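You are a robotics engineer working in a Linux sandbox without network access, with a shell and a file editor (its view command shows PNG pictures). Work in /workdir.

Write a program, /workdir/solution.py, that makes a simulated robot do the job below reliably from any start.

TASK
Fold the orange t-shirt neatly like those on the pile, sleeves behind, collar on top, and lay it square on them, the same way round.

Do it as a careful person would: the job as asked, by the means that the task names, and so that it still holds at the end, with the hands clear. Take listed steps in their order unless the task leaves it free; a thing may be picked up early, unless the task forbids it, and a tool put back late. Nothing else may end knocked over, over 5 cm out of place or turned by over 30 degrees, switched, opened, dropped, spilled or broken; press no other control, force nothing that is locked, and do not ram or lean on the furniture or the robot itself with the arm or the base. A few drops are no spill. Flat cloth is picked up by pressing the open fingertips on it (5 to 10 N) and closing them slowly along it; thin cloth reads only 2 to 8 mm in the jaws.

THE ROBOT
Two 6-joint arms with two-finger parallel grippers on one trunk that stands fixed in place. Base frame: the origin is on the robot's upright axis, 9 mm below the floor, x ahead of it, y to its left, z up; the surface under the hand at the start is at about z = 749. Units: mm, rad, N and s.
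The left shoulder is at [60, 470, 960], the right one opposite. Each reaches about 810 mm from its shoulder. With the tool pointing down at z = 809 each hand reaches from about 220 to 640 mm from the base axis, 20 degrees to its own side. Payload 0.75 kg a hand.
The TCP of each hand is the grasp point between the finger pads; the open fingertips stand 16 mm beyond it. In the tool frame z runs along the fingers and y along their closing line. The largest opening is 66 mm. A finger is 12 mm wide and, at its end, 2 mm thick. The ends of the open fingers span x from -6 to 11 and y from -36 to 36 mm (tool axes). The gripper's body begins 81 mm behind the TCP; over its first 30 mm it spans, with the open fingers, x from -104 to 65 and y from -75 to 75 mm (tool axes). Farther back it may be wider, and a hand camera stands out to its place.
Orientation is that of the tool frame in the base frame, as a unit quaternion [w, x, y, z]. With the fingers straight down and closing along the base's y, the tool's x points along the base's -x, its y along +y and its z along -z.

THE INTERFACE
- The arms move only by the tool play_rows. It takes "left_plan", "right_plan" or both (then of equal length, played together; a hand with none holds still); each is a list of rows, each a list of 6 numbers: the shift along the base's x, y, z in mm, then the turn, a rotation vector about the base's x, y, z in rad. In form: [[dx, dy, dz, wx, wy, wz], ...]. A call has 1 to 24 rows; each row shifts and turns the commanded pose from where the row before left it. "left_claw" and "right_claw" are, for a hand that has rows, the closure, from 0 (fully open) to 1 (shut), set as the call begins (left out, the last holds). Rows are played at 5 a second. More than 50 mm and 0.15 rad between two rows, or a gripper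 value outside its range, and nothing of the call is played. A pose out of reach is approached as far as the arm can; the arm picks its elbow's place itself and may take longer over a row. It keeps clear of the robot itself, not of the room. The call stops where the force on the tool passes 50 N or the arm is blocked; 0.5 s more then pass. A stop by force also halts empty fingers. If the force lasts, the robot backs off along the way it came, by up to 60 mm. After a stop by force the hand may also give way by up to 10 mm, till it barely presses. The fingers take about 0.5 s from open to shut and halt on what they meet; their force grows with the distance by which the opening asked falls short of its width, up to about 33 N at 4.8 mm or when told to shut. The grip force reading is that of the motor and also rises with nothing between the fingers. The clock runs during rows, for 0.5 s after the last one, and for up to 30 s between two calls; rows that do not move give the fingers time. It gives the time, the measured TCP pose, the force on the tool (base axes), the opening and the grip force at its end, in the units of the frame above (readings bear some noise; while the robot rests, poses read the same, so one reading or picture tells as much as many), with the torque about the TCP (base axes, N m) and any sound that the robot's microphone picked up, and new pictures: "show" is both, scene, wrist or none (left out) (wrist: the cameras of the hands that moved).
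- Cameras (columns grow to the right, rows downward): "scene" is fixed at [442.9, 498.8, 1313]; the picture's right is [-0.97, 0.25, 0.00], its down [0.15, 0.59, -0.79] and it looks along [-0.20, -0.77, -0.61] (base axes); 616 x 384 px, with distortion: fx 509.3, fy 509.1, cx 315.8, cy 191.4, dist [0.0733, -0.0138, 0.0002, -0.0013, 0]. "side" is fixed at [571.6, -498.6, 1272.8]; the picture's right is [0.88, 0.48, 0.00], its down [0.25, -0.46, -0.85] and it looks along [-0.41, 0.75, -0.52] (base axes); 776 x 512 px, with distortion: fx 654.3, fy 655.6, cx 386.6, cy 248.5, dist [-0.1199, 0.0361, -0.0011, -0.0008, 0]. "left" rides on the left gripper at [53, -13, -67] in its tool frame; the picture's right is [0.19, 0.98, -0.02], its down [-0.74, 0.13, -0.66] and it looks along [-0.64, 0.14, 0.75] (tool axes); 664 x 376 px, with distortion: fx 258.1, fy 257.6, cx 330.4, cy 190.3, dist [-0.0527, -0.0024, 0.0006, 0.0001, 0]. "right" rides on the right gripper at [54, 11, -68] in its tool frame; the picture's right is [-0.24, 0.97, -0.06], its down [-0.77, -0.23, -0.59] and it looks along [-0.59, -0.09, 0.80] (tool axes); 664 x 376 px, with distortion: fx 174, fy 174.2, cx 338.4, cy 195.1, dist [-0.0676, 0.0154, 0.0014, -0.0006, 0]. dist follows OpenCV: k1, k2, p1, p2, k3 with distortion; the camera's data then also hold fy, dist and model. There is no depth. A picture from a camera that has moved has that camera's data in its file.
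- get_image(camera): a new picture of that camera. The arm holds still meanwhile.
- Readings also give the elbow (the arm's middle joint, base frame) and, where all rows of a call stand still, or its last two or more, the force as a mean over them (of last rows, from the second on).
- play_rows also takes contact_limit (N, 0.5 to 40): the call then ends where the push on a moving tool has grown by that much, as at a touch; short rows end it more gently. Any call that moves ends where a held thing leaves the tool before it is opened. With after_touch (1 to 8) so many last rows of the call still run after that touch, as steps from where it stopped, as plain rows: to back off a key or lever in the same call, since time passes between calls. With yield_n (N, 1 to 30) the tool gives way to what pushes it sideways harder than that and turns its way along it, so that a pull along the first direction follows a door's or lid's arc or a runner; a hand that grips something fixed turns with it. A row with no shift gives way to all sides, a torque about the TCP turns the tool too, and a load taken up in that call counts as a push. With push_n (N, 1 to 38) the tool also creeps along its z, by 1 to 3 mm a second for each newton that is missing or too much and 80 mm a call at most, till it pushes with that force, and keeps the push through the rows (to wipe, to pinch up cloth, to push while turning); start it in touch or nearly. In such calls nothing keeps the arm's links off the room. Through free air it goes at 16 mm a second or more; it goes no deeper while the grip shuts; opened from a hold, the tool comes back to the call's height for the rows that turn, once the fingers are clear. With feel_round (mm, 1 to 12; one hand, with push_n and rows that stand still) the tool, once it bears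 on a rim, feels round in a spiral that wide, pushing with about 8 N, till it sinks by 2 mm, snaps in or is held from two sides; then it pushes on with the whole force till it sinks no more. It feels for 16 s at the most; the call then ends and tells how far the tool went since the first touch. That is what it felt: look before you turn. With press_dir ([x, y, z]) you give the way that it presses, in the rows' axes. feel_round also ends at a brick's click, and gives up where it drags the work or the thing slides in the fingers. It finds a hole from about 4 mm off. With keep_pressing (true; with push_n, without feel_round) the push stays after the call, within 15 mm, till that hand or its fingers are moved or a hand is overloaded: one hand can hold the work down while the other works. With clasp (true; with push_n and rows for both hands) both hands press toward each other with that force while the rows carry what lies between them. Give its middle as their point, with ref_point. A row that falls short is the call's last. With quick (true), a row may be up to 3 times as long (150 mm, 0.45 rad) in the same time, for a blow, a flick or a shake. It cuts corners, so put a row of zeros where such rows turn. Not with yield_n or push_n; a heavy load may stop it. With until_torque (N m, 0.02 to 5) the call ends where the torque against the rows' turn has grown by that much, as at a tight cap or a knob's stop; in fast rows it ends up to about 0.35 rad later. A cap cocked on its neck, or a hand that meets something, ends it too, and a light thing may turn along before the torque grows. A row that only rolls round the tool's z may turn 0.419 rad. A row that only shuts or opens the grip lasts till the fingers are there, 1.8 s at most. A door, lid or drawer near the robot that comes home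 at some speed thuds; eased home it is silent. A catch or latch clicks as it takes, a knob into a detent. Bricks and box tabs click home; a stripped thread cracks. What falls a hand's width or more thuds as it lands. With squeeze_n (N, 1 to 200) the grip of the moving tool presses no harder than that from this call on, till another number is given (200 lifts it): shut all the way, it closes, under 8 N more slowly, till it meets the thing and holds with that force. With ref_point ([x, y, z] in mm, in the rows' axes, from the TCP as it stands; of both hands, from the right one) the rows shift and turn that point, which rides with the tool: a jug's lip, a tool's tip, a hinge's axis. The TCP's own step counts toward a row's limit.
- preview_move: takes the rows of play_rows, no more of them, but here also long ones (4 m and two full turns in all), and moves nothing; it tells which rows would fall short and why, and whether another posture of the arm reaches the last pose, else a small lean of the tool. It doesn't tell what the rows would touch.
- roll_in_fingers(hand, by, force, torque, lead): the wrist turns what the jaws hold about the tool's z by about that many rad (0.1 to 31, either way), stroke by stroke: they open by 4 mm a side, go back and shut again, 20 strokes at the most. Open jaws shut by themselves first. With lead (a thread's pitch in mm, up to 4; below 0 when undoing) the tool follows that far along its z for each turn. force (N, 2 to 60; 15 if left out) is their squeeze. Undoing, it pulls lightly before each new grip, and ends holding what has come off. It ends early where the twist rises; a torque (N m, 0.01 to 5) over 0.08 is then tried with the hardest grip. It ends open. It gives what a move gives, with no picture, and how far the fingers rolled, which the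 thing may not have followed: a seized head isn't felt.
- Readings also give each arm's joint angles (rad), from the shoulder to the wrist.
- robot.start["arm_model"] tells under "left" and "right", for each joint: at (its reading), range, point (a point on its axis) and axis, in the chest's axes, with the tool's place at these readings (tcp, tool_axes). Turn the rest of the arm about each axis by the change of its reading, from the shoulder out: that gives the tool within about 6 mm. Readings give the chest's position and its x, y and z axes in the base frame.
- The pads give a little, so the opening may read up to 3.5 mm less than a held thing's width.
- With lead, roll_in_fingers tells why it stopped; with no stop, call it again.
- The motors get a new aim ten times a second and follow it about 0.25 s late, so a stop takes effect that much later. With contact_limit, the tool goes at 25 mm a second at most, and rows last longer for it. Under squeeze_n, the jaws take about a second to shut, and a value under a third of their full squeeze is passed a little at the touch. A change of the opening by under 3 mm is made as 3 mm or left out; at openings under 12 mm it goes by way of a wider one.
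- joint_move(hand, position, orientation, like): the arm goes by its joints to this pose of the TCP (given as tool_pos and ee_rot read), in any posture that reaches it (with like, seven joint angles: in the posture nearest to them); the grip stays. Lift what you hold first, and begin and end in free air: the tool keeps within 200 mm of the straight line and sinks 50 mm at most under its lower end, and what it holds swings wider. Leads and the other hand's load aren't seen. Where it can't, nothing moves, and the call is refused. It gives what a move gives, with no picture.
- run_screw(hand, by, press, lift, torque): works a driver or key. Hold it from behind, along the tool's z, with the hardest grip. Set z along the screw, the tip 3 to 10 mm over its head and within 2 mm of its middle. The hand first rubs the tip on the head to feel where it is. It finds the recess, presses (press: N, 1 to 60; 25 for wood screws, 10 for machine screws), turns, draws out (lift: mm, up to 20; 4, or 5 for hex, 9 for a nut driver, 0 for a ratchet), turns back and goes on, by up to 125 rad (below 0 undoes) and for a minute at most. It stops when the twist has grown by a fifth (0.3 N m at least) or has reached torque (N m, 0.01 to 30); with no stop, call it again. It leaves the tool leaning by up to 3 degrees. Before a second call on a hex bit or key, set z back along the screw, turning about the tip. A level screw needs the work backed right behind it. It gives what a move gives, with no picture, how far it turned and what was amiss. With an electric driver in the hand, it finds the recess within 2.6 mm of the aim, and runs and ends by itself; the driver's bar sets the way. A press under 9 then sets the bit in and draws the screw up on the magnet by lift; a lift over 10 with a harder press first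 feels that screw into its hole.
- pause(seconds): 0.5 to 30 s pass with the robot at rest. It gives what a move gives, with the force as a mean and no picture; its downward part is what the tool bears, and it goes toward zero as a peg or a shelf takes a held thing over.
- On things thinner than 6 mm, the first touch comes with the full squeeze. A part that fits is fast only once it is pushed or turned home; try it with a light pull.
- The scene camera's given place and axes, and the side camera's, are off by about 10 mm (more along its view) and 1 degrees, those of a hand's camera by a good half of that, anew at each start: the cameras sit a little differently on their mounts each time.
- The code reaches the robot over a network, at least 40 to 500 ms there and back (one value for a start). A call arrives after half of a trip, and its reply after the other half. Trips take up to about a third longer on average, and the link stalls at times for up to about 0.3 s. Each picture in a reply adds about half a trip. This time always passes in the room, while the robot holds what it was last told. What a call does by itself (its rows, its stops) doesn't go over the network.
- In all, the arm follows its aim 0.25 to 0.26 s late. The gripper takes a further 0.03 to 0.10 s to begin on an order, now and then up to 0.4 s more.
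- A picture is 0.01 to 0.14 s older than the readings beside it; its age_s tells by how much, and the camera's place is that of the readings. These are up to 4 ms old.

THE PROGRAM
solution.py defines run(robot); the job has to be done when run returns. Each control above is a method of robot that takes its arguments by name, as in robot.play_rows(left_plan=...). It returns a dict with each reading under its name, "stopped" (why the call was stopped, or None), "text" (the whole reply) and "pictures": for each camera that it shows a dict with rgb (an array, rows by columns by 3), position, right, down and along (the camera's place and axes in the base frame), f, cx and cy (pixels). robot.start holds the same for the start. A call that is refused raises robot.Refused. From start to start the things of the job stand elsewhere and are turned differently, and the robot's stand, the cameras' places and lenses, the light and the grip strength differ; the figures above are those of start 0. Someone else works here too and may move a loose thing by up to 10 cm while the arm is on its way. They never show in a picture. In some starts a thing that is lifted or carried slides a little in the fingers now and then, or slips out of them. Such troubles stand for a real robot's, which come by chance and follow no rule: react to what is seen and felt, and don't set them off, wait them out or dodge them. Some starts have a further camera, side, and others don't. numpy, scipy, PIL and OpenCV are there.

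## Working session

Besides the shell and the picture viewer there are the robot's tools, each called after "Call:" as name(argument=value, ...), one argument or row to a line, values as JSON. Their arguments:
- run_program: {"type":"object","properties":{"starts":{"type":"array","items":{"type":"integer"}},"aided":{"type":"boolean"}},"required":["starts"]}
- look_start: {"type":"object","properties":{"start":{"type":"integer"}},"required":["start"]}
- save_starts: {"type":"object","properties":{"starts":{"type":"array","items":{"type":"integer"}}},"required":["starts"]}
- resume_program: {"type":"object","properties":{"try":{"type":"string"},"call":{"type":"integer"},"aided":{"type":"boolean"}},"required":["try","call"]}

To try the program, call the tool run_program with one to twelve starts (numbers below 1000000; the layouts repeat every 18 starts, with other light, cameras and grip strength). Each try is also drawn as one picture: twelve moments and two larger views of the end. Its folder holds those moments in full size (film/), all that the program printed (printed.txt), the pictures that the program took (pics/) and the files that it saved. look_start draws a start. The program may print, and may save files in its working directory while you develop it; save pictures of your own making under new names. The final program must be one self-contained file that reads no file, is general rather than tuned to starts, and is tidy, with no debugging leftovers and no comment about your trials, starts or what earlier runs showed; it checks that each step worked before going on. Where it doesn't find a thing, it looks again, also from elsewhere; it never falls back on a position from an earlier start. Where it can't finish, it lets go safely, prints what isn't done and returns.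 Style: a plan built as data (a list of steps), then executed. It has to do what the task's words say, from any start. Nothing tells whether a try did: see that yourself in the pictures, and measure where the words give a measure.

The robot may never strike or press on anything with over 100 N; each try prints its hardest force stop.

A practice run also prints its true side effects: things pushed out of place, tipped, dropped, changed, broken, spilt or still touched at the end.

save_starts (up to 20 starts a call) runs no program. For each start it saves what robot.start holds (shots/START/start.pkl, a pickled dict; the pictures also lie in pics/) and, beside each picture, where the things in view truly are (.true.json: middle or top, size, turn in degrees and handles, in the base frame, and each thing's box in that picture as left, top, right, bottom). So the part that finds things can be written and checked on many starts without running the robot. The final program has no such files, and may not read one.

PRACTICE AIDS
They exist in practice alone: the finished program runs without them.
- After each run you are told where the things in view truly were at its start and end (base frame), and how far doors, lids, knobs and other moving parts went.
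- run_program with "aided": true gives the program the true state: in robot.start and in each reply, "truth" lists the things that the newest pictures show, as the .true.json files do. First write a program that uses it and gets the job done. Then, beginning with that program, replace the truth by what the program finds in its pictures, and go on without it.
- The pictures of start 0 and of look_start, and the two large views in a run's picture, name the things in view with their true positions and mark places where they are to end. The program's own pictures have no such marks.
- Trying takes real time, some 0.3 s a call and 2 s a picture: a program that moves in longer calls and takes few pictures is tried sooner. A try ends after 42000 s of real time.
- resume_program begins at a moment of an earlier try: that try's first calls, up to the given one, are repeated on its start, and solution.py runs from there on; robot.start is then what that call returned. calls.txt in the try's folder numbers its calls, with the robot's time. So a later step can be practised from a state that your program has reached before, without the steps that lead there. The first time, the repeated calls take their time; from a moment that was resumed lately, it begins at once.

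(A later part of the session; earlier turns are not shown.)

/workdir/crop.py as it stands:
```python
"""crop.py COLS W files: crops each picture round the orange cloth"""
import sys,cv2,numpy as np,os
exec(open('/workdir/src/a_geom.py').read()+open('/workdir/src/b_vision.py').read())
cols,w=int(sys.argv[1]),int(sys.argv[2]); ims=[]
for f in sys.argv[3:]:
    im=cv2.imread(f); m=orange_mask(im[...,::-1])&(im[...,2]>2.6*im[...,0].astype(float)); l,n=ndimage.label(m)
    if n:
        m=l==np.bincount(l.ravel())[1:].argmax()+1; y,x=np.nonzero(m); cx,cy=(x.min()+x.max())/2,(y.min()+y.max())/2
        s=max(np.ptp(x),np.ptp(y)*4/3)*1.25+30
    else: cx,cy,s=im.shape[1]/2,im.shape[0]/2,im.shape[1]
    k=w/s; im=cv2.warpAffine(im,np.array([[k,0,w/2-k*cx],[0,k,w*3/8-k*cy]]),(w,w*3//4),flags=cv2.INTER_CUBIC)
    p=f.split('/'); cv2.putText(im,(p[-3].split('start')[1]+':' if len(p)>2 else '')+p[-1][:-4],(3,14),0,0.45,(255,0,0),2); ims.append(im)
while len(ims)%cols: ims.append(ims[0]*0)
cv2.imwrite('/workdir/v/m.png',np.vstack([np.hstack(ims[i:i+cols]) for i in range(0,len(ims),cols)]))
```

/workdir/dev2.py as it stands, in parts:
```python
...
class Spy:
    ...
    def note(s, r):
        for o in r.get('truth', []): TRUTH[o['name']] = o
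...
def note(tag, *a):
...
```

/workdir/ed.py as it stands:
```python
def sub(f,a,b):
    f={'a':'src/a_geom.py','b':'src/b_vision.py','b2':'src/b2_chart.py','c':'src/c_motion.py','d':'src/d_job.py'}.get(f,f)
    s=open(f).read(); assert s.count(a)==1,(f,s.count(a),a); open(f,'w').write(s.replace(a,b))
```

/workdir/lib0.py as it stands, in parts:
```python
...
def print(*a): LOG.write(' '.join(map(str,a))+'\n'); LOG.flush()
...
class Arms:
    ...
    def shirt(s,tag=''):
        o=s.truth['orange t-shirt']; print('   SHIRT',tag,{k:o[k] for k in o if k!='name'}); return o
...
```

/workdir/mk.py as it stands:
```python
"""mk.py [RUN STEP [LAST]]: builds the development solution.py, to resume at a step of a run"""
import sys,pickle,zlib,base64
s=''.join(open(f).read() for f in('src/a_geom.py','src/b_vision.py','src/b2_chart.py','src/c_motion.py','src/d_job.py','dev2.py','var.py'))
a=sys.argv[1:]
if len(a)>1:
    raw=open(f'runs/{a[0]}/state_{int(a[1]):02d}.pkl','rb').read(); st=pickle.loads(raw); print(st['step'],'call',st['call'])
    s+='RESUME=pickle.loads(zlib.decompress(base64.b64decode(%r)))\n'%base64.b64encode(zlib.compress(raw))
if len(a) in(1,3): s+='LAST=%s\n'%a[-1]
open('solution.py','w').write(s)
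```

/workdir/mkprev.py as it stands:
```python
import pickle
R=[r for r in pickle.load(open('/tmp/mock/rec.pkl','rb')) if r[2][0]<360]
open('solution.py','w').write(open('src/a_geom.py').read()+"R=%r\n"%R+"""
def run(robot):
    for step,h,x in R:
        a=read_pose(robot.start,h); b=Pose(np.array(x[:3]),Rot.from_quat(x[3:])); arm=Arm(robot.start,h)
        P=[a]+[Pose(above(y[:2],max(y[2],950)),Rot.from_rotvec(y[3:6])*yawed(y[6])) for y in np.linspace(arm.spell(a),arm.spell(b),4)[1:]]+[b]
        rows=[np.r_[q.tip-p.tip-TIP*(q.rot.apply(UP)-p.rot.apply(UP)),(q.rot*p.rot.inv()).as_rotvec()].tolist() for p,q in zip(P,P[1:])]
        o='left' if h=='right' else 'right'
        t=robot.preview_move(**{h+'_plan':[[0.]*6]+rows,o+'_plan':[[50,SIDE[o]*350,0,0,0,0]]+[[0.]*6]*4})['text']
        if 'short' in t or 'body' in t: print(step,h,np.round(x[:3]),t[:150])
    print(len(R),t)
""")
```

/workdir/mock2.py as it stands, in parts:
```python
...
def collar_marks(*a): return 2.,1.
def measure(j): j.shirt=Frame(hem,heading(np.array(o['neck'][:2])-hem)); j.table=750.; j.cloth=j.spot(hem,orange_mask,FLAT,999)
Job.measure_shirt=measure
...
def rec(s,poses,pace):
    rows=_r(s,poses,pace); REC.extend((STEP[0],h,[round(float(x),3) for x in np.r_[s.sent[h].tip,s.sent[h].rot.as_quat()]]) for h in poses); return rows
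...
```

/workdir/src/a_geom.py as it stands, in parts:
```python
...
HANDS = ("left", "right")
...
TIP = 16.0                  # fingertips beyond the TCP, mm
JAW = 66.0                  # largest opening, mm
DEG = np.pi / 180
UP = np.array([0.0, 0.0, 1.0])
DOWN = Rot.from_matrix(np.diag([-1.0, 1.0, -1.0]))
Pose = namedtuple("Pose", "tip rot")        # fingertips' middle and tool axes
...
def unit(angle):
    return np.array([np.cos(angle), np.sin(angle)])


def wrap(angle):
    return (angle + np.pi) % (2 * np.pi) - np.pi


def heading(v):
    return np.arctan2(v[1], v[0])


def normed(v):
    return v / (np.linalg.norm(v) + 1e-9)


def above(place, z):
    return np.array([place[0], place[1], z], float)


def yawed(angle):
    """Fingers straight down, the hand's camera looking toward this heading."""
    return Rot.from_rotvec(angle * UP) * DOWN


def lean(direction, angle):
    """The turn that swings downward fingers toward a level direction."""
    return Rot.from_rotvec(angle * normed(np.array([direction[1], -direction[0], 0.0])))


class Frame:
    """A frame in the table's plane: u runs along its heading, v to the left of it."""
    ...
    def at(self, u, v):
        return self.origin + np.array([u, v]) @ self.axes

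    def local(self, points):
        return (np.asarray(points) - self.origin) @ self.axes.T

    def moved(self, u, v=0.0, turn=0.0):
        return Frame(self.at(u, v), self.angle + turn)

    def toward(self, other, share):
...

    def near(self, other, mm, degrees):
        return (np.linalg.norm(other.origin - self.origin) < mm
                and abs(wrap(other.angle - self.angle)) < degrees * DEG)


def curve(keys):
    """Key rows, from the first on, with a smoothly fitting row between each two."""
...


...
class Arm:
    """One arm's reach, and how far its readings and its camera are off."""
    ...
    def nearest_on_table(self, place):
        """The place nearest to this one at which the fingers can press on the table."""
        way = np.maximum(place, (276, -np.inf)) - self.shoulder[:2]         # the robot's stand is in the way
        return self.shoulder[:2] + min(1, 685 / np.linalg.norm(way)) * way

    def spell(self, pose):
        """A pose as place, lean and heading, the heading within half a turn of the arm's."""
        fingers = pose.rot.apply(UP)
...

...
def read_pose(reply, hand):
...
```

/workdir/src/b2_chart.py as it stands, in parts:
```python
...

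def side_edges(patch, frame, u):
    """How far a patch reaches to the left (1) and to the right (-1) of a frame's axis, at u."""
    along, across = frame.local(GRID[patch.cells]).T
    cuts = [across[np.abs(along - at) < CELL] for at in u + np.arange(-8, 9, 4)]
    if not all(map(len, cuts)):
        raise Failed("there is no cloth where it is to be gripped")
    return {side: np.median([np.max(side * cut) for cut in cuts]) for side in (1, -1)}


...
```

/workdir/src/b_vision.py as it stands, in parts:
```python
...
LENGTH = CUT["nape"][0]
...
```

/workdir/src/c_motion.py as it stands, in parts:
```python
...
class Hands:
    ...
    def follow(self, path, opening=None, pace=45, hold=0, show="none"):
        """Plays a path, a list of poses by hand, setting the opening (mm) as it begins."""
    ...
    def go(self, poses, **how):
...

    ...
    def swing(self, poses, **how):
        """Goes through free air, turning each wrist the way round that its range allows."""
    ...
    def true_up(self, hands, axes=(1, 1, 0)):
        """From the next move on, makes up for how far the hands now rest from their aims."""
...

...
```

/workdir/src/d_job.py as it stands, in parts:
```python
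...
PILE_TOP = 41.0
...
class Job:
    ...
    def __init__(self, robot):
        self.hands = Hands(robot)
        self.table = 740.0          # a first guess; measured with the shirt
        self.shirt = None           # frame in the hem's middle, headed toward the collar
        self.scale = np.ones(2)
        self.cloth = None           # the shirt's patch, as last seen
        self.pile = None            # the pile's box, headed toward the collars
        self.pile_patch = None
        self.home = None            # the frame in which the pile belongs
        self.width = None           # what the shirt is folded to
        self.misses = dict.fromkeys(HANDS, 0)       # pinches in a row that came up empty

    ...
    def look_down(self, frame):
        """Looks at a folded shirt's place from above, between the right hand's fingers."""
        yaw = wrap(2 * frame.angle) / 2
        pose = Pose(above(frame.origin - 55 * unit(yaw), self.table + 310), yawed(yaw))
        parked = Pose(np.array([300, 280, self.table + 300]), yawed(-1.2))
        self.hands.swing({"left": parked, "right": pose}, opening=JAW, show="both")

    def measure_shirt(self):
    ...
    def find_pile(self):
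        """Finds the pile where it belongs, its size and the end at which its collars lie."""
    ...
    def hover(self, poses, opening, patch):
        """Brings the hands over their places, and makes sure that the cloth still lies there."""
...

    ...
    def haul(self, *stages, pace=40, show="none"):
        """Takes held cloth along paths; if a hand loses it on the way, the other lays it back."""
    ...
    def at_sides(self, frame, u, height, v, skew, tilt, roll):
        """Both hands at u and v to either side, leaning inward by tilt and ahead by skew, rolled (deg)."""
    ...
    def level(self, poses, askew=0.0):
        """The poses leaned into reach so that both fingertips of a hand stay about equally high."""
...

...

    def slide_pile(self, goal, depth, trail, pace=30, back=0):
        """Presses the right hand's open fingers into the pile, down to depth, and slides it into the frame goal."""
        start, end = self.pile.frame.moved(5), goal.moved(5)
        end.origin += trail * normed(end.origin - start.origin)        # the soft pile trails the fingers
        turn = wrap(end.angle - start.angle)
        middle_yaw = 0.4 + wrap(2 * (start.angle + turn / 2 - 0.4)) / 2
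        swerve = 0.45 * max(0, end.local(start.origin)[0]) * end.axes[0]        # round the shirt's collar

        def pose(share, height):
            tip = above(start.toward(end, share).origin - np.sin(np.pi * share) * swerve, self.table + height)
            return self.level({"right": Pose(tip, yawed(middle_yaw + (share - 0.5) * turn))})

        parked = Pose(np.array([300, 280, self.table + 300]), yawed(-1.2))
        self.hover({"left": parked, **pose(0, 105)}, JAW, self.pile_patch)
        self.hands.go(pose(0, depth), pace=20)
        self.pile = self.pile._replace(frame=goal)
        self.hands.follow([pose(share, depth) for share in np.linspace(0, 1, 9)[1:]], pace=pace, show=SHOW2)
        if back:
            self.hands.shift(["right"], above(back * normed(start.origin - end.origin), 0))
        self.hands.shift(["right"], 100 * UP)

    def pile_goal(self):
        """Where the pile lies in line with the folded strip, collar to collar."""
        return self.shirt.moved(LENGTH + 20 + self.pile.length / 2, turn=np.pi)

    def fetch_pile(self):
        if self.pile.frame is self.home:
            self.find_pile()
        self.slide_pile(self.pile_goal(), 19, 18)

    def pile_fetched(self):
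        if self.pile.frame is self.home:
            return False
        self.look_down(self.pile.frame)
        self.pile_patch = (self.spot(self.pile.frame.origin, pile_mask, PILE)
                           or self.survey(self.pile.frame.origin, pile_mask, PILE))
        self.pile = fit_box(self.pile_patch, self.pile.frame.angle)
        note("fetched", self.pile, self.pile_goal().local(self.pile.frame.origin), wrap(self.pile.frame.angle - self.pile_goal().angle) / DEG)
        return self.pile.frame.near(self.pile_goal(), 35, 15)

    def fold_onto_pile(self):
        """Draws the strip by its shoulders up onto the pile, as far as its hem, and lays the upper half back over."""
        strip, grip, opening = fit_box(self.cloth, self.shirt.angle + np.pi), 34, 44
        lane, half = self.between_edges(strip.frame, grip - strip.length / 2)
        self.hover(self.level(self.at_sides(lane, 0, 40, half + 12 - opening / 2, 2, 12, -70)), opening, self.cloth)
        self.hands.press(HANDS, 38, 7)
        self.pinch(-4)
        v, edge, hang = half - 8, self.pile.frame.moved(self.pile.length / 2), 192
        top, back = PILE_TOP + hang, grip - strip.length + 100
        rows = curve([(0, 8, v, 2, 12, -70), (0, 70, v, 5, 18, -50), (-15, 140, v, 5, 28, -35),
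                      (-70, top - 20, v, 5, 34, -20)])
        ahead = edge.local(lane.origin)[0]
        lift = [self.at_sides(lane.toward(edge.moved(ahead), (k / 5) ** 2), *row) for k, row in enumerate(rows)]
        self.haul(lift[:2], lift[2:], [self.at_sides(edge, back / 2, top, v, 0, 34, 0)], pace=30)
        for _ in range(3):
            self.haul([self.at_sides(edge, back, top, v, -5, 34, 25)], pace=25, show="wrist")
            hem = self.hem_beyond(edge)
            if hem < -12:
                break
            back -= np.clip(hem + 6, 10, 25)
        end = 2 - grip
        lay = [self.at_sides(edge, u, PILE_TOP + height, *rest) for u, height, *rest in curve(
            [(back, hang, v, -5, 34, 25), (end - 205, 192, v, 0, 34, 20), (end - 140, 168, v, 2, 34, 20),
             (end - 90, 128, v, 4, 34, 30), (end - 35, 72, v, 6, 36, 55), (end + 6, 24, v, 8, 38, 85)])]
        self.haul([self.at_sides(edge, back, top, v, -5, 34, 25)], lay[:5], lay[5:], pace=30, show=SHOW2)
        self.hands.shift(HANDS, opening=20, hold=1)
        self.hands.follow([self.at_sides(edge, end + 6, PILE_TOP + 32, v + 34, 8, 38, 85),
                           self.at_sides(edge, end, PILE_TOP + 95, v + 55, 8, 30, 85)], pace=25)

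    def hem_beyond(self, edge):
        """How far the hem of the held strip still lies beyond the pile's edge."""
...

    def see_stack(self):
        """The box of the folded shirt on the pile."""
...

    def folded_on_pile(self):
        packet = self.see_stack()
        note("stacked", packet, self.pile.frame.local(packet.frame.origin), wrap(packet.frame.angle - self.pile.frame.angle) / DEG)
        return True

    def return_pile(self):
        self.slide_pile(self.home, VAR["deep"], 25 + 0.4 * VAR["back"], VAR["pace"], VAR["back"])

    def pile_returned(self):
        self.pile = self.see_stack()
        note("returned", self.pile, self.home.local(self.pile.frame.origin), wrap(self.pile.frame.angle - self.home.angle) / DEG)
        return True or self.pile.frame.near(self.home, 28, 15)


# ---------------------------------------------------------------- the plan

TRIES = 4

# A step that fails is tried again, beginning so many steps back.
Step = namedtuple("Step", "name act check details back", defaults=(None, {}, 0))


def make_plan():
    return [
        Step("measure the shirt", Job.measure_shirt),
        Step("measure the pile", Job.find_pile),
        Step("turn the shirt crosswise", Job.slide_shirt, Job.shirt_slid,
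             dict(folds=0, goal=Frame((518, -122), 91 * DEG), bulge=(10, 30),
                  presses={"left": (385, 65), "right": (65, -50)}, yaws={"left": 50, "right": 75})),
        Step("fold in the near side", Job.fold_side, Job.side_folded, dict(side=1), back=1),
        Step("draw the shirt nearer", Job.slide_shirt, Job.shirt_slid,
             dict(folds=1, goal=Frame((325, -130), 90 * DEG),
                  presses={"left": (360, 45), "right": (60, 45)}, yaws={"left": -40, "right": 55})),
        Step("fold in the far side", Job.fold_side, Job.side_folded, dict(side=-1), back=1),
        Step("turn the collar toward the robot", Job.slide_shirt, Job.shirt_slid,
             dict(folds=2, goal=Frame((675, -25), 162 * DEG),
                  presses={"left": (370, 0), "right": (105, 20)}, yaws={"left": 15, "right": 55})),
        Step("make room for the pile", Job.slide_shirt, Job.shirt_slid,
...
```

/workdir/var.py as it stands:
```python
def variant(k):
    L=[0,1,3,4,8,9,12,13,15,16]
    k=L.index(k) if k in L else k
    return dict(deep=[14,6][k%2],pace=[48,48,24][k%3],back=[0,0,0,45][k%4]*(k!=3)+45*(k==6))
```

View /workdir/v/m.png

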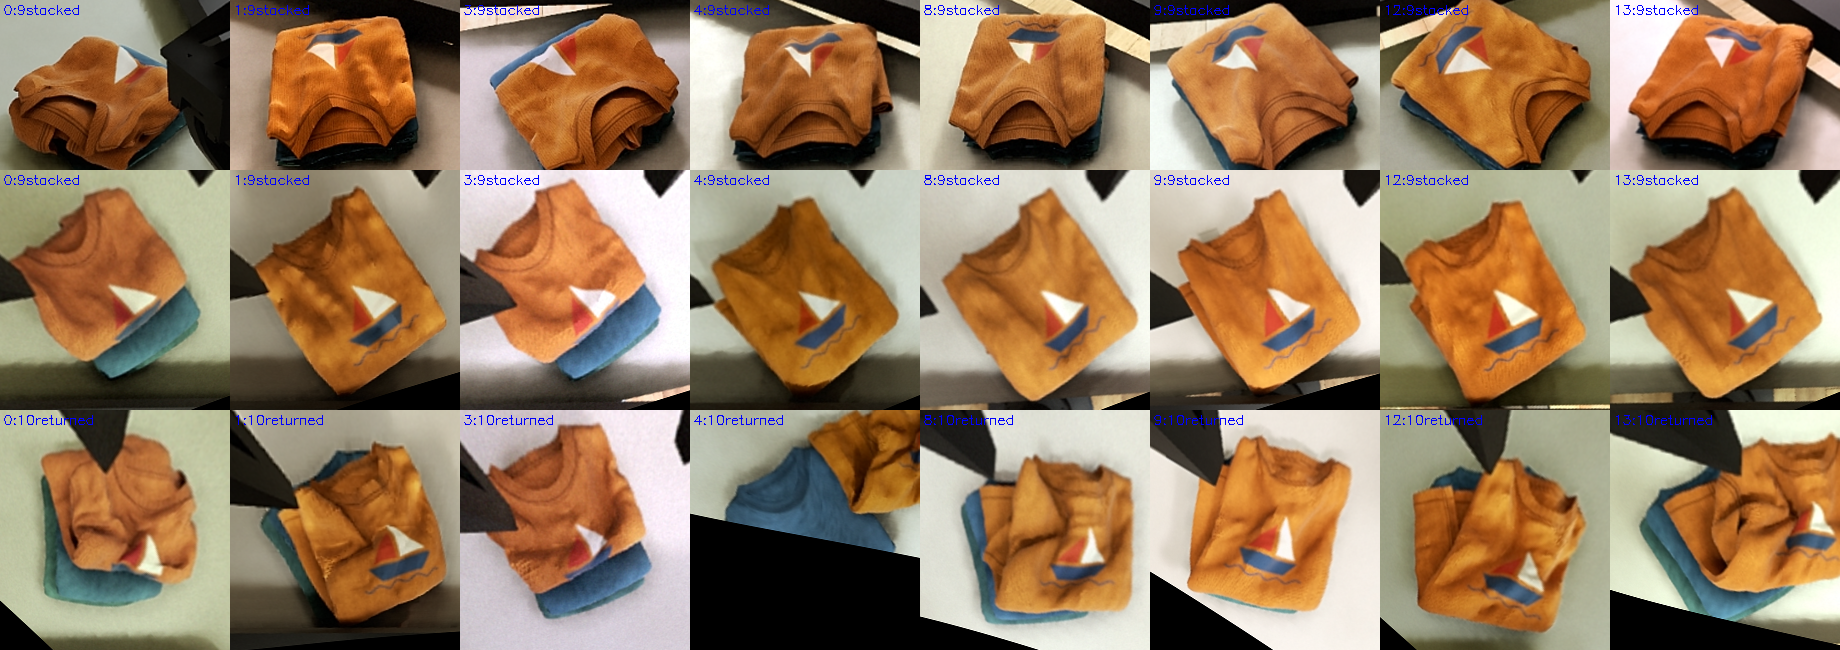

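```bash
cd /workdir && f=""; for s in 0 3 12; do f="$f $(ls runs/028_start$s/pics/*_scene.png | tail -7 | head -3) $(ls runs/028_start$s/pics/*_right.png | tail -4 | head -1)"; done; python crop.py 4 380 $f; for s in 3 12; do sed -n '/STEP fold the shirt in half/,/stacked/p' runs/028_start$s/log.txt | ./l2 100 | grep -E 'haul' | sed -E 's/ z \[[^]]*\]//; s/haul//' | paste - - | tail -7; done; ./rs 028 'fetched|strip Box\(6'
```

```text
66  l [265 -78 981] err [-0.1 -2.3 -7.4] Fz -1.9 w 3.5	66  r [347 -186 981] err [3.9 3.1 -2.2] Fz -0.7 w 3.8
67  l [154 -164 981] err [2.5 -3 -6.5] Fz -2.3 w 3.5	67  r [236 -271 981] err [3.6 3.2 4 ] Fz -0.8 w 3.8
68  l [134 -179 981] err [4.8 -1.9 -7.4] Fz -1.8 w 3.5	68  r [216 -286 981] err [4.5 2.2 5.8] Fz 0.8 w 3.8
69  l [126 -185 981] err [5.4 -2.9 -6.8] Fz 0.0 w 3.5	69  r [208 -292 981] err [4.2 3.1 6.3] Fz 0.6 w 3.8
70  l [118 -191 981] err [7.1 -4.5 -5.9] Fz 1.9 w 3.5	70  r [200 -298 981] err [5 3.1 6.8] Fz 0.3 w 3.8
71  l [261 -82 939] err [0.7 -3.2 -15.2] Fz 0.0 w 3.5	71  r [343 -189 939] err [1.5 -3 3.4] Fz 0.3 w 3.5
72  l [356 -9 813] err [-0.6 -7.4 3 ] Fz 1.7 w 3.5	72  r [438 -116 813] err [1.9 -3.8 1.5] Fz 2.1 w 3.5
65  l [431 45 806] err [0.4 -1.1 -11.9] Fz -2.2 w 3.4	65  r [513 -75 806] err [-5.4 4.7 -18.7] Fz -1.5 w 3.7
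66  l [383 -2 949] err [0.6 -1.1 -17.5] Fz -3.6 w 3.1	66  r [457 -127 949] err [1.8 6 -13.7] Fz -1.0 w 3.7
67  l [261 -75 969] err [1.3 -1.4 -3.9] Fz -1.8 w 3.1	67  r [335 -199 969] err [4.9 6.1 -4.4] Fz -1.5 w 3.7
68  l [138 -148 969] err [3.3 -1.4 -5.1] Fz -2.2 w 3.1	68  r [212 -273 969] err [5.1 5.6 1.1] Fz -0.6 w 3.7
69  l [138 -148 969] err [3.6 -1.9 -4.9] Fz -2.1 w 3.1	69  r [212 -273 969] err [4.6 5.2 0.9] Fz 0.2 w 3.7
70  l [258 -76 927] err [2 -4.1 -9.8] Fz -0.5 w 3.1	70  r [332 -201 927] err [1.8 -1.3 0.3] Fz 0.9 w 3.7
71  l [361 -15 801] err [4.6 -5.6 7.5] Fz 2.0 w 3.1	71  r [436 -140 801] err [0.4 -0.6 -2.8] Fz 2.5 w 3.7
0 strip (614,97 -143° 414x157)  @54|fetched (334,-114 33° 209x170) [0.9 -3.7] -2.5 @61
1 strip (615,94 -143° 422x155)  @53|fetched (335,-112 33° 209x172) [-0.1 1.1] -2.6 @60
3 strip (619,101 -143° 415x149)  @52|fetched (334,-111 37° 211x170) [-3. 1.6] 0.5 @59
4 strip (614,100 -142° 411x148)  @54|fetched (330,-117 37° 208x171) [-5.1 3.7] -0.1 @61
8 strip (617,103 -143° 416x159)  @69|fetched (336,-111 34° 208x171) [-3.7 -2.3] -2.4 @76
9 strip (617,96 -144° 418x148)  @53|fetched (324,-105 32° 206x173) [-7.2 4.9] -2.4 @60
12 strip (616,86 -145° 420x159)  @52|fetched (330,-118 30° 211x171) [-1.9 -3.6] -4.1 @59
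13 strip (613,96 -143° 416x164)  @58|fetched (330,-117 33° 212x172) [-2.2 -2.8] -2.7 @65
```

View /workdir/v/m.png

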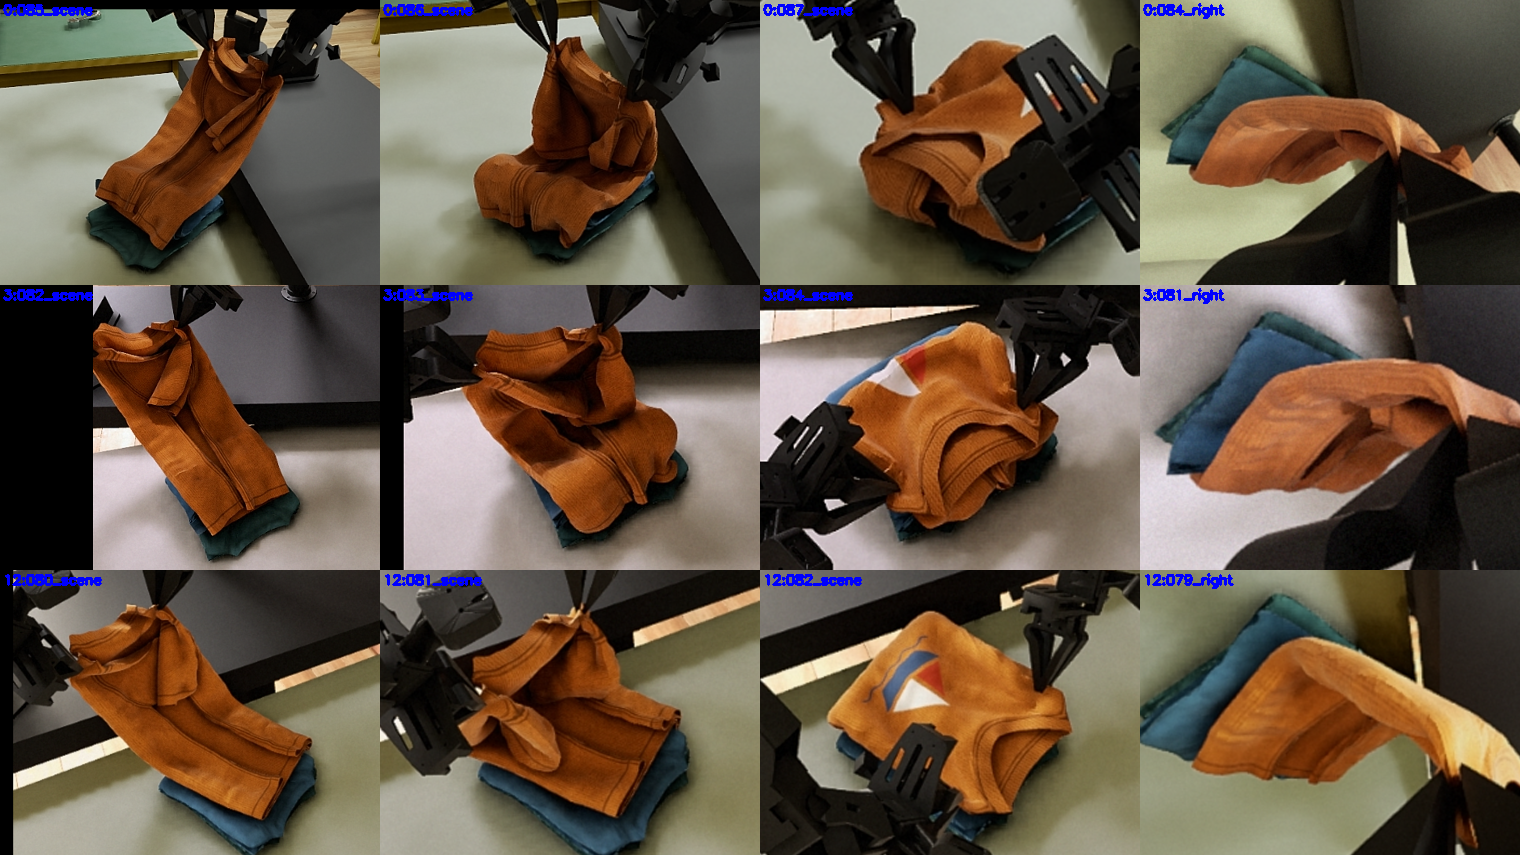

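```bash
cd /workdir && cat src/a_geom.py > solution.py && cat >> solution.py <<'E'
def run(robot):
    h='right'; a=read_pose(robot.start,h); arm=Arm(robot.start,h)
    def ok(b):
        P=[a]+[Pose(above(y[:2],max(y[2],880)),Rot.from_rotvec(y[3:6])*yawed(y[6])) for y in np.linspace(arm.spell(a),arm.spell(b),4)[1:]]+[b]
        rows=[np.r_[q.tip-p.tip-TIP*(q.rot.apply(UP)-p.rot.apply(UP)),(q.rot*p.rot.inv()).as_rotvec()].tolist() for p,q in zip(P,P[1:])]
        return 'short' not in robot.preview_move(right_plan=[[0.]*6]+rows,left_plan=[[50,350,0,0,0,0]]+[[0.]*6]*4)['text']
    for flip in(0,180):
      for tilt in(0,15):
        out=[]
        for way in(-10,-35,-55,-80):
            lo,hi=190,350
            for _ in range(5):
                x=(lo+hi)/2
                if ok(Pose(np.array([x,-120,736.]),lean(unit(way*DEG),tilt*DEG)*yawed((way+flip)*DEG))): hi=x
                else: lo=x
            out.append(hi)
        print(flip,tilt,out)
E
```

```text
(no output)
```

Call:
run_program(
  starts=[4],
  aided=true,
)

```text
start 4: the program ran to its end; ended at 4 s after 80 calls; force stops 0; side effects: none; picture: runs/029_start4/film.png
truly, at the start (base frame, mm): orange t-shirt middle [419.0, 124.0, 732.0], its own corners (two of the hem, then the upper outer ends) [[185.0, -38.0, 732.0], [190.0, 295.0, 732.0], [538.0, 375.0, 733.0], [530.0, -130.0, 733.0]], the middle of its top edge [622.0, 121.0, 732.0], 100% lying open; folded blue kids t-shirt middle [522.0, -335.0, 760.0]; folded teal kids t-shirt middle [515.0, -329.0, 740.0]
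truly, at the end (base frame, mm): orange t-shirt middle [419.0, 124.0, 732.0], its own corners (two of the hem, then the upper outer ends) [[185.0, -38.0, 732.0], [190.0, 295.0, 732.0], [538.0, 375.0, 733.0], [530.0, -130.0, 733.0]], the middle of its top edge [622.0, 121.0, 732.0], 100% lying open; folded blue kids t-shirt middle [522.0, -335.0, 760.0]; folded teal kids t-shirt middle [515.0, -329.0, 740.0]
0 0 [235.0, 240.0, 250.0, 245.0]
0 15 [270.0, 260.0, 265.0, 265.0]
180 0 [215.0, 235.0, 240.0, 240.0]
180 15 [310.0, 290.0, 265.0, 260.0]
```

```bash
cd /workdir && python - <<'E'
from ed import sub
sub('a','''    def near(self, other''','''    def on_arc(self, other, share):
        turn, chord = wrap(other.angle - self.angle), other.origin - self.origin
        way = share * np.linalg.norm(chord) * unit(heading(chord) + (share - 1) * turn / 2)
        return Frame(self.origin + way, self.angle + share * turn)

    def inner(self, other):
        """Another frame in this one's axes."""
        return Frame(self.local(other.origin), wrap(other.angle - self.angle))

    def outer(self, inner):
        return self.moved(*inner.origin, inner.angle)

    def near(self, other''')
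sub('a','''np.maximum(place, (276, -np.inf)) - self.shoulder[:2]         # the robot's stand is in the way''','''np.maximum(place, (NEAREST, -np.inf)) - self.shoulder[:2]''')
sub('a','DEG = np.pi / 180\n','NEAREST = 276.0             # least x at which a hand on the table clears the robot\'s stand, mm\nDEG = np.pi / 180\n')
sub('b2','''def side_edges(''','''def pushing_stand(box, goal):
    """Where two fingers stand, in a box's axes and facing it, whose push takes it along an arc into goal."""
    step = box.frame.inner(goal)
    lever = (box.length ** 2 + box.width ** 2) / 14 * step.angle / (1 + np.linalg.norm(step.origin))
    thrust = Frame((0, 0), heading(step.origin) - step.angle / 2).moved(0, -np.clip(lever, -55, 55))
    rays = unit(np.arange(360) * DEG).T
    rim = rays / np.linalg.norm(2 * rays / (box.length, box.width), 8, axis=1)[:, None]
    along, across = thrust.local(rim).T
    near = np.linalg.norm(rim - rim[np.argmin(np.where(along < 0, np.abs(across), np.inf))], axis=1) < JAW / 2
    right, left = rim[near][np.argsort(across[near])[[0, -1]]]
    return Frame((left + right) / 2, heading(left - right) - np.pi / 2)


def side_edges(''')
s=open('src/d_job.py').read()
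a=s.index('    def slide_pile('); b=s.index('    def pile_fetched')
s=s[:a]+'''    def pile_goal(self):
        """Where the pile lies in line with the folded strip, collar to collar."""
        return self.shirt.moved(LENGTH + 20 + self.pile.length / 2, turn=np.pi)

    def fetch_pile(self):
        """Presses the right hand's open fingers into the pile and slides it up to the shirt."""
        if self.pile.frame is self.home:
            self.find_pile()
        start, end = self.pile.frame.moved(5), self.pile_goal().moved(5)
        end.origin += 18 * normed(end.origin - start.origin)        # the soft pile trails the fingers
        turn = wrap(end.angle - start.angle)
        middle_yaw = 0.4 + wrap(2 * (start.angle + turn / 2 - 0.4)) / 2
        swerve = 0.45 * max(0, end.local(start.origin)[0]) * end.axes[0]        # round the shirt's collar

        def pose(share, height):
            tip = above(start.toward(end, share).origin - np.sin(np.pi * share) * swerve, self.table + height)
            return self.level({"right": Pose(tip, yawed(middle_yaw + 1.05 * (share - 0.5) * turn))})

        self.hover({**self.left_aside(), **pose(0, 105)}, JAW, self.pile_patch)
        self.hands.go(pose(0, 19), pace=20)
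        self.pile = self.pile._replace(frame=self.pile_goal())
        self.hands.follow([pose(share, 19) for share in np.linspace(0, 1, 9)[1:]], pace=30)
        self.hands.go(pose(1, 120))

'''+s[b:]
a=s.index('    def folded_on_pile'); b=s.index('# ---------------------------------------------------------------- the plan')
s=s[:a]+'''    def folded_on_pile(self):
        packet = self.see_stack()
        self.seat = packet.frame.inner(self.pile.frame)
        note("stacked", packet, self.pile.frame.local(packet.frame.origin), wrap(packet.frame.angle - self.pile.frame.angle) / DEG)
        return True

    def return_pile(self):
        """Pushes the pile by its side toward its place, first off the robot's stand if the hand needs the room."""
        start, gap, dent = self.pile.frame, 20, VAR["dent"]
        way = self.home.origin - start.origin
        detours = [Frame(start.origin + 0.3 * np.linalg.norm(way) * unit(heading(way) - turn * DEG), start.angle)
                   for turn in range(0, 91, 5)]
        for goal in [self.home] + detours:
            stand = pushing_stand(self.pile, goal)
            if start.outer(stand).at(-gap, 0)[0] > NEAREST:
                break

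        def pose(share, ahead, height):
            frame = start.on_arc(goal, share).outer(stand)
            return self.level({"right": Pose(above(frame.at(ahead, 0), self.table + height),
                                             lean(frame.axes[0], VAR["tilt"] * DEG) * yawed(frame.angle))}, 0.15)

        note("moved push", stand.origin, stand.angle / DEG, goal.origin, goal.angle / DEG)
        self.hover({**self.left_aside(), **pose(0, -gap, 110)}, JAW, self.pile_patch)
        self.hands.follow([pose(0, -gap, 3), pose(0, dent, 3)], pace=20, show=SHOW2)
        self.pile = self.pile._replace(frame=goal)
        self.hands.follow([pose(share, dent, 3) for share in np.linspace(0, 1, 9)[1:]], pace=20, show=SHOW2)
        self.hands.follow([pose(1, -gap, 8), pose(1, -gap - 10, 120)])

    def pile_returned(self):
        packet = self.see_stack()
        self.pile = self.pile._replace(frame=packet.frame.outer(self.seat))
        note("returned", packet, self.home.local(self.pile.frame.origin), wrap(self.pile.frame.angle - self.home.angle) / DEG)
        return self.pile.frame.near(self.home, 25, 14)


'''+s[b:]
s=s.replace('''        parked = Pose(np.array([300, 280, self.table + 300]), yawed(-1.2))
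        self.hands.swing({"left": parked, "right": pose}, opening=JAW, show="both")
''','''        self.hands.swing({**self.left_aside(), "right": pose}, opening=JAW, show="both")

    def left_aside(self):
        return {"left": Pose(np.array([300, 280, self.table + 300]), yawed(-1.2))}
''')
a=s.index('        v, edge, hang = half'); b=s.index('        end = 2 - grip')
s=s[:a]+'''        v, edge, hang = half - 8, self.pile.frame.moved(self.pile.length / 2), 195
        top, back, ahead = PILE_TOP + hang, grip - strip.length + 115, edge.local(lane.origin)[0]
        lift = [self.at_sides(lane, 0, 8, v, 2, 12, -70), self.at_sides(lane, 0, 45, v, 4, 15, -60),
                self.at_sides(lane.toward(edge.moved(ahead), 0.5), -5, PILE_TOP + VAR["low"], v, 5, 20, -50)]
        draw = [self.at_sides(edge, u, PILE_TOP + height, *rest) for u, height, *rest in curve(
            [(ahead - 5, VAR["low"], v, 5, 20, -50), (0.2 * back, VAR["low"] + 5, v, 4, 30, -35), (0.6 * back, VAR["low"] + 25, v, 0, 34, -20),
             (0.95 * back, 125, v, -4, 34, 0)])]
        self.haul(lift, draw[:2], draw[2:], pace=30, show=SHOW2)
        for _ in range(3):
            self.hands.true_up(HANDS, (1, 1, 1))
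            self.haul([self.at_sides(edge, back, top, v, -5, 34, 25)], pace=25, show="wrist")
            hem = self.hem_beyond(edge)
            if hem < -12:
                break
            back -= np.clip(hem + 22, 0, 25)
'''+s[b:]
open('src/d_job.py','w').write(s)
sub('d','''        self.width = None ''','''        self.seat = None            # the pile's frame in that of the shirt on it
        self.width = None ''')
open('var.py','w').write('''def variant(k):
    L=[0,1,3,4,6,9,12,15]
    k=L.index(k) if k in L else k
    return dict(low=[58,72][k//4%2],tilt=[15,6][k%3==2],dent=12)
''')
E
python mk.py && for n in 0 6 9 12 15 17; do python mock2.py $n | sed -n '/fold the shirt in half/,$p' | grep -v STEP | cut -c1-100 | tail -4; grep 'push' /tmp/mock/log.txt; done; sed -i 's/j.table=750./j.table=730./' mock2.py; python mock2.py 9 >/dev/null;  python - <<'E'
import pickle
R=pickle.load(open('/tmp/mock/rec.pkl','rb')); pickle.dump([r for r in R if r[0] in(3,5,9,10)],open('/tmp/mock/rec.pkl','wb'))
E
sed -i 's/max(y\[2\],950)/max(y[2],890)/' mkprev.py; python mkprev.py
```

```text
   RISK right [529. -78. 758.] [  11.   63. -166.] True 10.2
   RISK right [529. -78. 795.] [  14.   67. -155.] True 10.0
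The orange shirt lies folded on the pile.
# moved push [30.  87.9] -90.1 [ 353. -442.] -30.1 @65 t127
   RISK right [529. -78. 758.] [  11.   63. -166.] True 10.2
   RISK right [529. -78. 795.] [  14.   67. -155.] True 10.0
The orange shirt lies folded on the pile.
# moved push [14. 88.] -90.0 [ 408. -437.] -33.1 @65 t128
   RISK right [529. -78. 758.] [  11.   63. -166.] True 10.2
   RISK right [529. -78. 795.] [  14.   64. -155.] True 11.3
# TROUBLE check @70 t140
The orange shirt lies folded on the pile.
# moved push [-1.7 88.3] -90.0 [ 409.  -180.8] 40.8 @65 t128
# moved push [-16.7  88.3] -90.0 [ 531.5 -315.5] -16.6 @70 t140
   RISK right [529. -78. 758.] [  11.   63. -166.] True 10.2
   RISK right [529. -78. 795.] [  14.   64. -155.] True 11.3
The orange shirt lies folded on the pile.
# moved push [30.  87.9] -90.1 [ 342.8 -527.4] -26.6 @65 t128
   RISK right [529. -78. 758.] [  11.   63. -166.] True 10.2
   RISK right [529. -78. 795.] [  14.   64. -155.] True 11.3
# TROUBLE check @71 t142
The orange shirt lies folded on the pile.
# moved push [-12.2  87.9] -90.0 [ 426.3 -183.6] 41.0 @66 t130
# moved push [-24.7  87.9] -89.9 [ 606. -305.] 38.1 @71 t142
   RISK right [529. -78. 758.] [  12.   63. -166.] True 10.2
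   RISK right [529. -78. 795.] [  14.   67. -155.] True 10.0
The orange shirt lies folded on the pile.
# moved push [61.8 86.1] -94.1 [ 304. -422.] -8.0 @66 t129
```

Call:
run_program(
  starts=[4],
  aided=true,
)

```text
start 4: the program ran to its end; ended at 5 s after 108 calls; force stops 0; side effects: none; picture: runs/030_start4/film.png
truly, at the start (base frame, mm): orange t-shirt middle [419.0, 124.0, 732.0], its own corners (two of the hem, then the upper outer ends) [[185.0, -38.0, 732.0], [190.0, 295.0, 732.0], [538.0, 375.0, 733.0], [530.0, -130.0, 733.0]], the middle of its top edge [622.0, 121.0, 732.0], 100% lying open; folded blue kids t-shirt middle [522.0, -335.0, 760.0]; folded teal kids t-shirt middle [515.0, -329.0, 740.0]
truly, at the end (base frame, mm): orange t-shirt middle [419.0, 124.0, 732.0], its own corners (two of the hem, then the upper outer ends) [[185.0, -38.0, 732.0], [190.0, 295.0, 732.0], [538.0, 375.0, 733.0], [530.0, -130.0, 733.0]], the middle of its top edge [622.0, 121.0, 732.0], 100% lying open; folded blue kids t-shirt middle [522.0, -335.0, 760.0]; folded teal kids t-shirt middle [515.0, -329.0, 740.0]
5 left [272. 185. 755.] left hand would fall short: row 5 (row 5: the arm would meet the robot's body; short by 4.0 mm and 0.0 rad; no clear posture reaches the last pose fro
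108 every row is in reach
```

```bash
cd /workdir && python - <<'E'
from ed import sub
sub('d','Frame((325, -130), 90 * DEG)','Frame((332, -130), 90 * DEG)')
E
python mk.py
```

```text
(no output)
```

Call:
run_program(
  starts=[0,1,3,4,6,9,12,15],
  aided=true,
)

```text
start 0: the program ran to its end; ended at 181 s after 82 calls; force stops 0; side effects: none; picture: runs/031_start0/film.png
truly, at the start (base frame, mm): orange t-shirt middle [426.0, 54.0, 751.0], its own corners (two of the hem, then the upper outer ends) [[197.0, -117.0, 751.0], [191.0, 216.0, 751.0], [535.0, 309.0, 752.0], [545.0, -196.0, 752.0]], the middle of its top edge [628.0, 58.0, 751.0], 100% lying open; folded blue kids t-shirt middle [365.0, -447.0, 779.0]; folded teal kids t-shirt middle [362.0, -439.0, 759.0]
truly, at the end (base frame, mm): orange t-shirt middle [342.0, -434.0, 800.0], its own corners (two of the hem, then the upper outer ends) [[417.0, -460.0, 798.0], [404.0, -477.0, 798.0], [328.0, -514.0, 799.0], [382.0, -363.0, 793.0]], the middle of its top edge [450.0, -489.0, 794.0], 27% lying open; folded blue kids t-shirt middle [363.0, -450.0, 778.0]; folded teal kids t-shirt middle [362.0, -445.0, 758.0]
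The orange shirt lies folded on the pile.

start 1: the program ran to its end; ended at 212 s after 85 calls; force stops 0; side effects: none; picture: runs/031_start1/film.png
truly, at the start (base frame, mm): orange t-shirt middle [454.0, 50.0, 741.0], its own corners (two of the hem, then the upper outer ends) [[183.0, -40.0, 740.0], [282.0, 278.0, 741.0], [639.0, 256.0, 741.0], [488.0, -225.0, 741.0]], the middle of its top edge [647.0, -11.0, 740.0], 100% lying open; folded blue kids t-shirt middle [322.0, -393.0, 769.0]; folded teal kids t-shirt middle [314.0, -390.0, 748.0]
truly, at the end (base frame, mm): orange t-shirt middle [315.0, -395.0, 792.0], its own corners (two of the hem, then the upper outer ends) [[376.0, -349.0, 793.0], [392.0, -374.0, 791.0], [353.0, -472.0, 790.0], [298.0, -338.0, 789.0]], the middle of its top edge [426.0, -345.0, 781.0], 29% lying open; folded blue kids t-shirt middle [341.0, -390.0, 767.0]; folded teal kids t-shirt middle [335.0, -389.0, 748.0]
The orange shirt lies folded on the pile.

start 3: the program ran to its end; ended at 296 s after 111 calls; force stops 0; side effects: none; picture: runs/031_start3/film.png
truly, at the start (base frame, mm): orange t-shirt middle [443.0, 148.0, 750.0], its own corners (two of the hem, then the upper outer ends) [[209.0, -16.0, 749.0], [213.0, 317.0, 750.0], [560.0, 399.0, 750.0], [554.0, -106.0, 750.0]], the middle of its top edge [645.0, 145.0, 749.0], 100% lying open; folded blue kids t-shirt middle [487.0, -297.0, 778.0]; folded teal kids t-shirt middle [479.0, -294.0, 757.0]
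truly, at the end (base frame, mm): orange t-shirt middle [487.0, -285.0, 798.0], its own corners (two of the hem, then the upper outer ends) [[603.0, -237.0, 795.0], [601.0, -255.0, 793.0], [487.0, -250.0, 799.0], [452.0, -284.0, 792.0]], the middle of its top edge [567.0, -247.0, 814.0], 26% lying open; folded blue kids t-shirt middle [482.0, -299.0, 777.0]; folded teal kids t-shirt middle [481.0, -299.0, 757.0]
The orange shirt lies folded on the pile.

start 4: the program ran to its end; ended at 196 s after 90 calls; force stops 0; side effects: none; picture: runs/031_start4/film.png
truly, at the start (base frame, mm): orange t-shirt middle [419.0, 124.0, 732.0], its own corners (two of the hem, then the upper outer ends) [[185.0, -38.0, 732.0], [190.0, 295.0, 732.0], [538.0, 375.0, 733.0], [530.0, -130.0, 733.0]], the middle of its top edge [622.0, 121.0, 732.0], 100% lying open; folded blue kids t-shirt middle [522.0, -335.0, 760.0]; folded teal kids t-shirt middle [515.0, -329.0, 740.0]
truly, at the end (base frame, mm): orange t-shirt middle [491.0, -326.0, 775.0], its own corners (two of the hem, then the upper outer ends) [[558.0, -292.0, 778.0], [565.0, -322.0, 779.0], [521.0, -410.0, 772.0], [477.0, -264.0, 765.0]], the middle of its top edge [612.0, -313.0, 773.0], 29% lying open; folded blue kids t-shirt middle [520.0, -344.0, 758.0]; folded teal kids t-shirt middle [517.0, -341.0, 739.0]; socket switch middle [884.0, -355.0, 1017.0], turned to -7.0 degrees (shut -7.0, open 7.0); second socket switch middle [882.0, -385.0, 1017.0], turned to 7.0 degrees (shut -7.0, open 7.0)
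truly, parts that move: socket switch turns from -7 (shut) to 7 (open) degrees: -7 at the start, -7 to -7 on the way, -7 at the end; second socket switch turns from -7 (shut) to 7 (open) degrees: 7 at the start, 7 to 7 on the way, 7 at the end
The orange shirt lies folded on the pile.

start 6: the program ran to its end; ended at 198 s after 81 calls; force stops 0; side effects: none; picture: runs/031_start6/film.png
truly, at the start (base frame, mm): orange t-shirt middle [437.0, 25.0, 751.0], its own corners (two of the hem, then the upper outer ends) [[194.0, -126.0, 750.0], [216.0, 206.0, 751.0], [567.0, 269.0, 751.0], [534.0, -234.0, 751.0]], the middle of its top edge [639.0, 12.0, 750.0], 100% lying open; folded blue kids t-shirt middle [414.0, -426.0, 779.0]; folded teal kids t-shirt middle [406.0, -428.0, 758.0]
truly, at the end (base frame, mm): orange t-shirt middle [409.0, -381.0, 802.0], its own corners (two of the hem, then the upper outer ends) [[448.0, -304.0, 770.0], [441.0, -320.0, 769.0], [371.0, -351.0, 802.0], [379.0, -368.0, 790.0]], the middle of its top edge [455.0, -320.0, 827.0], 22% lying open; folded blue kids t-shirt middle [408.0, -413.0, 781.0]; folded teal kids t-shirt middle [406.0, -412.0, 757.0]
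truly, parts that move: socket switch turns from -7 (shut) to 7 (open) degrees: -7 at the start, -7 to -7 on the way, -7 at the end; second socket switch turns from -7 (shut) to 7 (open) degrees: 7 at the start, 7 to 7 on the way, 7 at the end
The orange shirt lies folded on the pile.

start 9: the program ran to its end; ended at 230 s after 89 calls; force stops 0; side effects: none; picture: runs/031_start9/film.png
truly, at the start (base frame, mm): orange t-shirt middle [458.0, 109.0, 745.0], its own corners (two of the hem, then the upper outer ends) [[212.0, -35.0, 745.0], [243.0, 297.0, 745.0], [596.0, 349.0, 746.0], [548.0, -153.0, 746.0]], the middle of its top edge [660.0, 90.0, 745.0], 100% lying open; folded blue kids t-shirt middle [544.0, -319.0, 773.0]; folded teal kids t-shirt middle [540.0, -311.0, 753.0]
truly, at the end (base frame, mm): orange t-shirt middle [520.0, -301.0, 794.0], its own corners (two of the hem, then the upper outer ends) [[594.0, -311.0, 794.0], [585.0, -332.0, 798.0], [531.0, -362.0, 784.0], [523.0, -266.0, 787.0]], the middle of its top edge [640.0, -328.0, 785.0], 27% lying open; folded blue kids t-shirt middle [542.0, -316.0, 770.0]; folded teal kids t-shirt middle [541.0, -311.0, 752.0]
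truly, parts that move: socket switch turns from -7 (shut) to 7 (open) degrees: -7 at the start, -7 to -7 on the way, -7 at the end
The orange shirt lies folded on the pile.

start 12: the program ran to its end; ended at 215 s after 80 calls; force stops 0; side effects: none; picture: runs/031_start12/film.png
truly, at the start (base frame, mm): orange t-shirt middle [491.0, -32.0, 738.0], its own corners (two of the hem, then the upper outer ends) [[326.0, -266.0, 737.0], [217.0, 49.0, 738.0], [517.0, 244.0, 739.0], [681.0, -233.0, 739.0]], the middle of its top edge [682.0, 34.0, 737.0], 100% lying open; folded blue kids t-shirt middle [355.0, -532.0, 766.0]; folded teal kids t-shirt middle [352.0, -524.0, 745.0]
truly, at the end (base frame, mm): orange t-shirt middle [338.0, -517.0, 786.0], its own corners (two of the hem, then the upper outer ends) [[417.0, -525.0, 783.0], [405.0, -566.0, 786.0], [347.0, -599.0, 782.0], [377.0, -489.0, 775.0]], the middle of its top edge [445.0, -573.0, 778.0], 28% lying open; folded blue kids t-shirt middle [361.0, -534.0, 763.0]; folded teal kids t-shirt middle [357.0, -529.0, 745.0]
The orange shirt lies folded on the pile.

start 15: the program ran to its end; ended at 204 s after 84 calls; force stops 0; side effects: none; picture: runs/031_start15/film.png
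truly, at the start (base frame, mm): orange t-shirt middle [513.0, 161.0, 743.0], its own corners (two of the hem, then the upper outer ends) [[299.0, -28.0, 742.0], [265.0, 303.0, 743.0], [600.0, 424.0, 743.0], [653.0, -78.0, 743.0]], the middle of its top edge [714.0, 182.0, 742.0], 100% lying open; folded blue kids t-shirt middle [615.0, -296.0, 771.0]; folded teal kids t-shirt middle [606.0, -295.0, 750.0]
truly, at the end (base frame, mm): orange t-shirt middle [556.0, -327.0, 789.0], its own corners (two of the hem, then the upper outer ends) [[614.0, -284.0, 791.0], [623.0, -318.0, 792.0], [618.0, -387.0, 788.0], [549.0, -274.0, 779.0]], the middle of its top edge [668.0, -271.0, 783.0], 29% lying open; folded blue kids t-shirt middle [583.0, -317.0, 768.0]; folded teal kids t-shirt middle [579.0, -313.0, 749.0]
The orange shirt lies folded on the pile.
```

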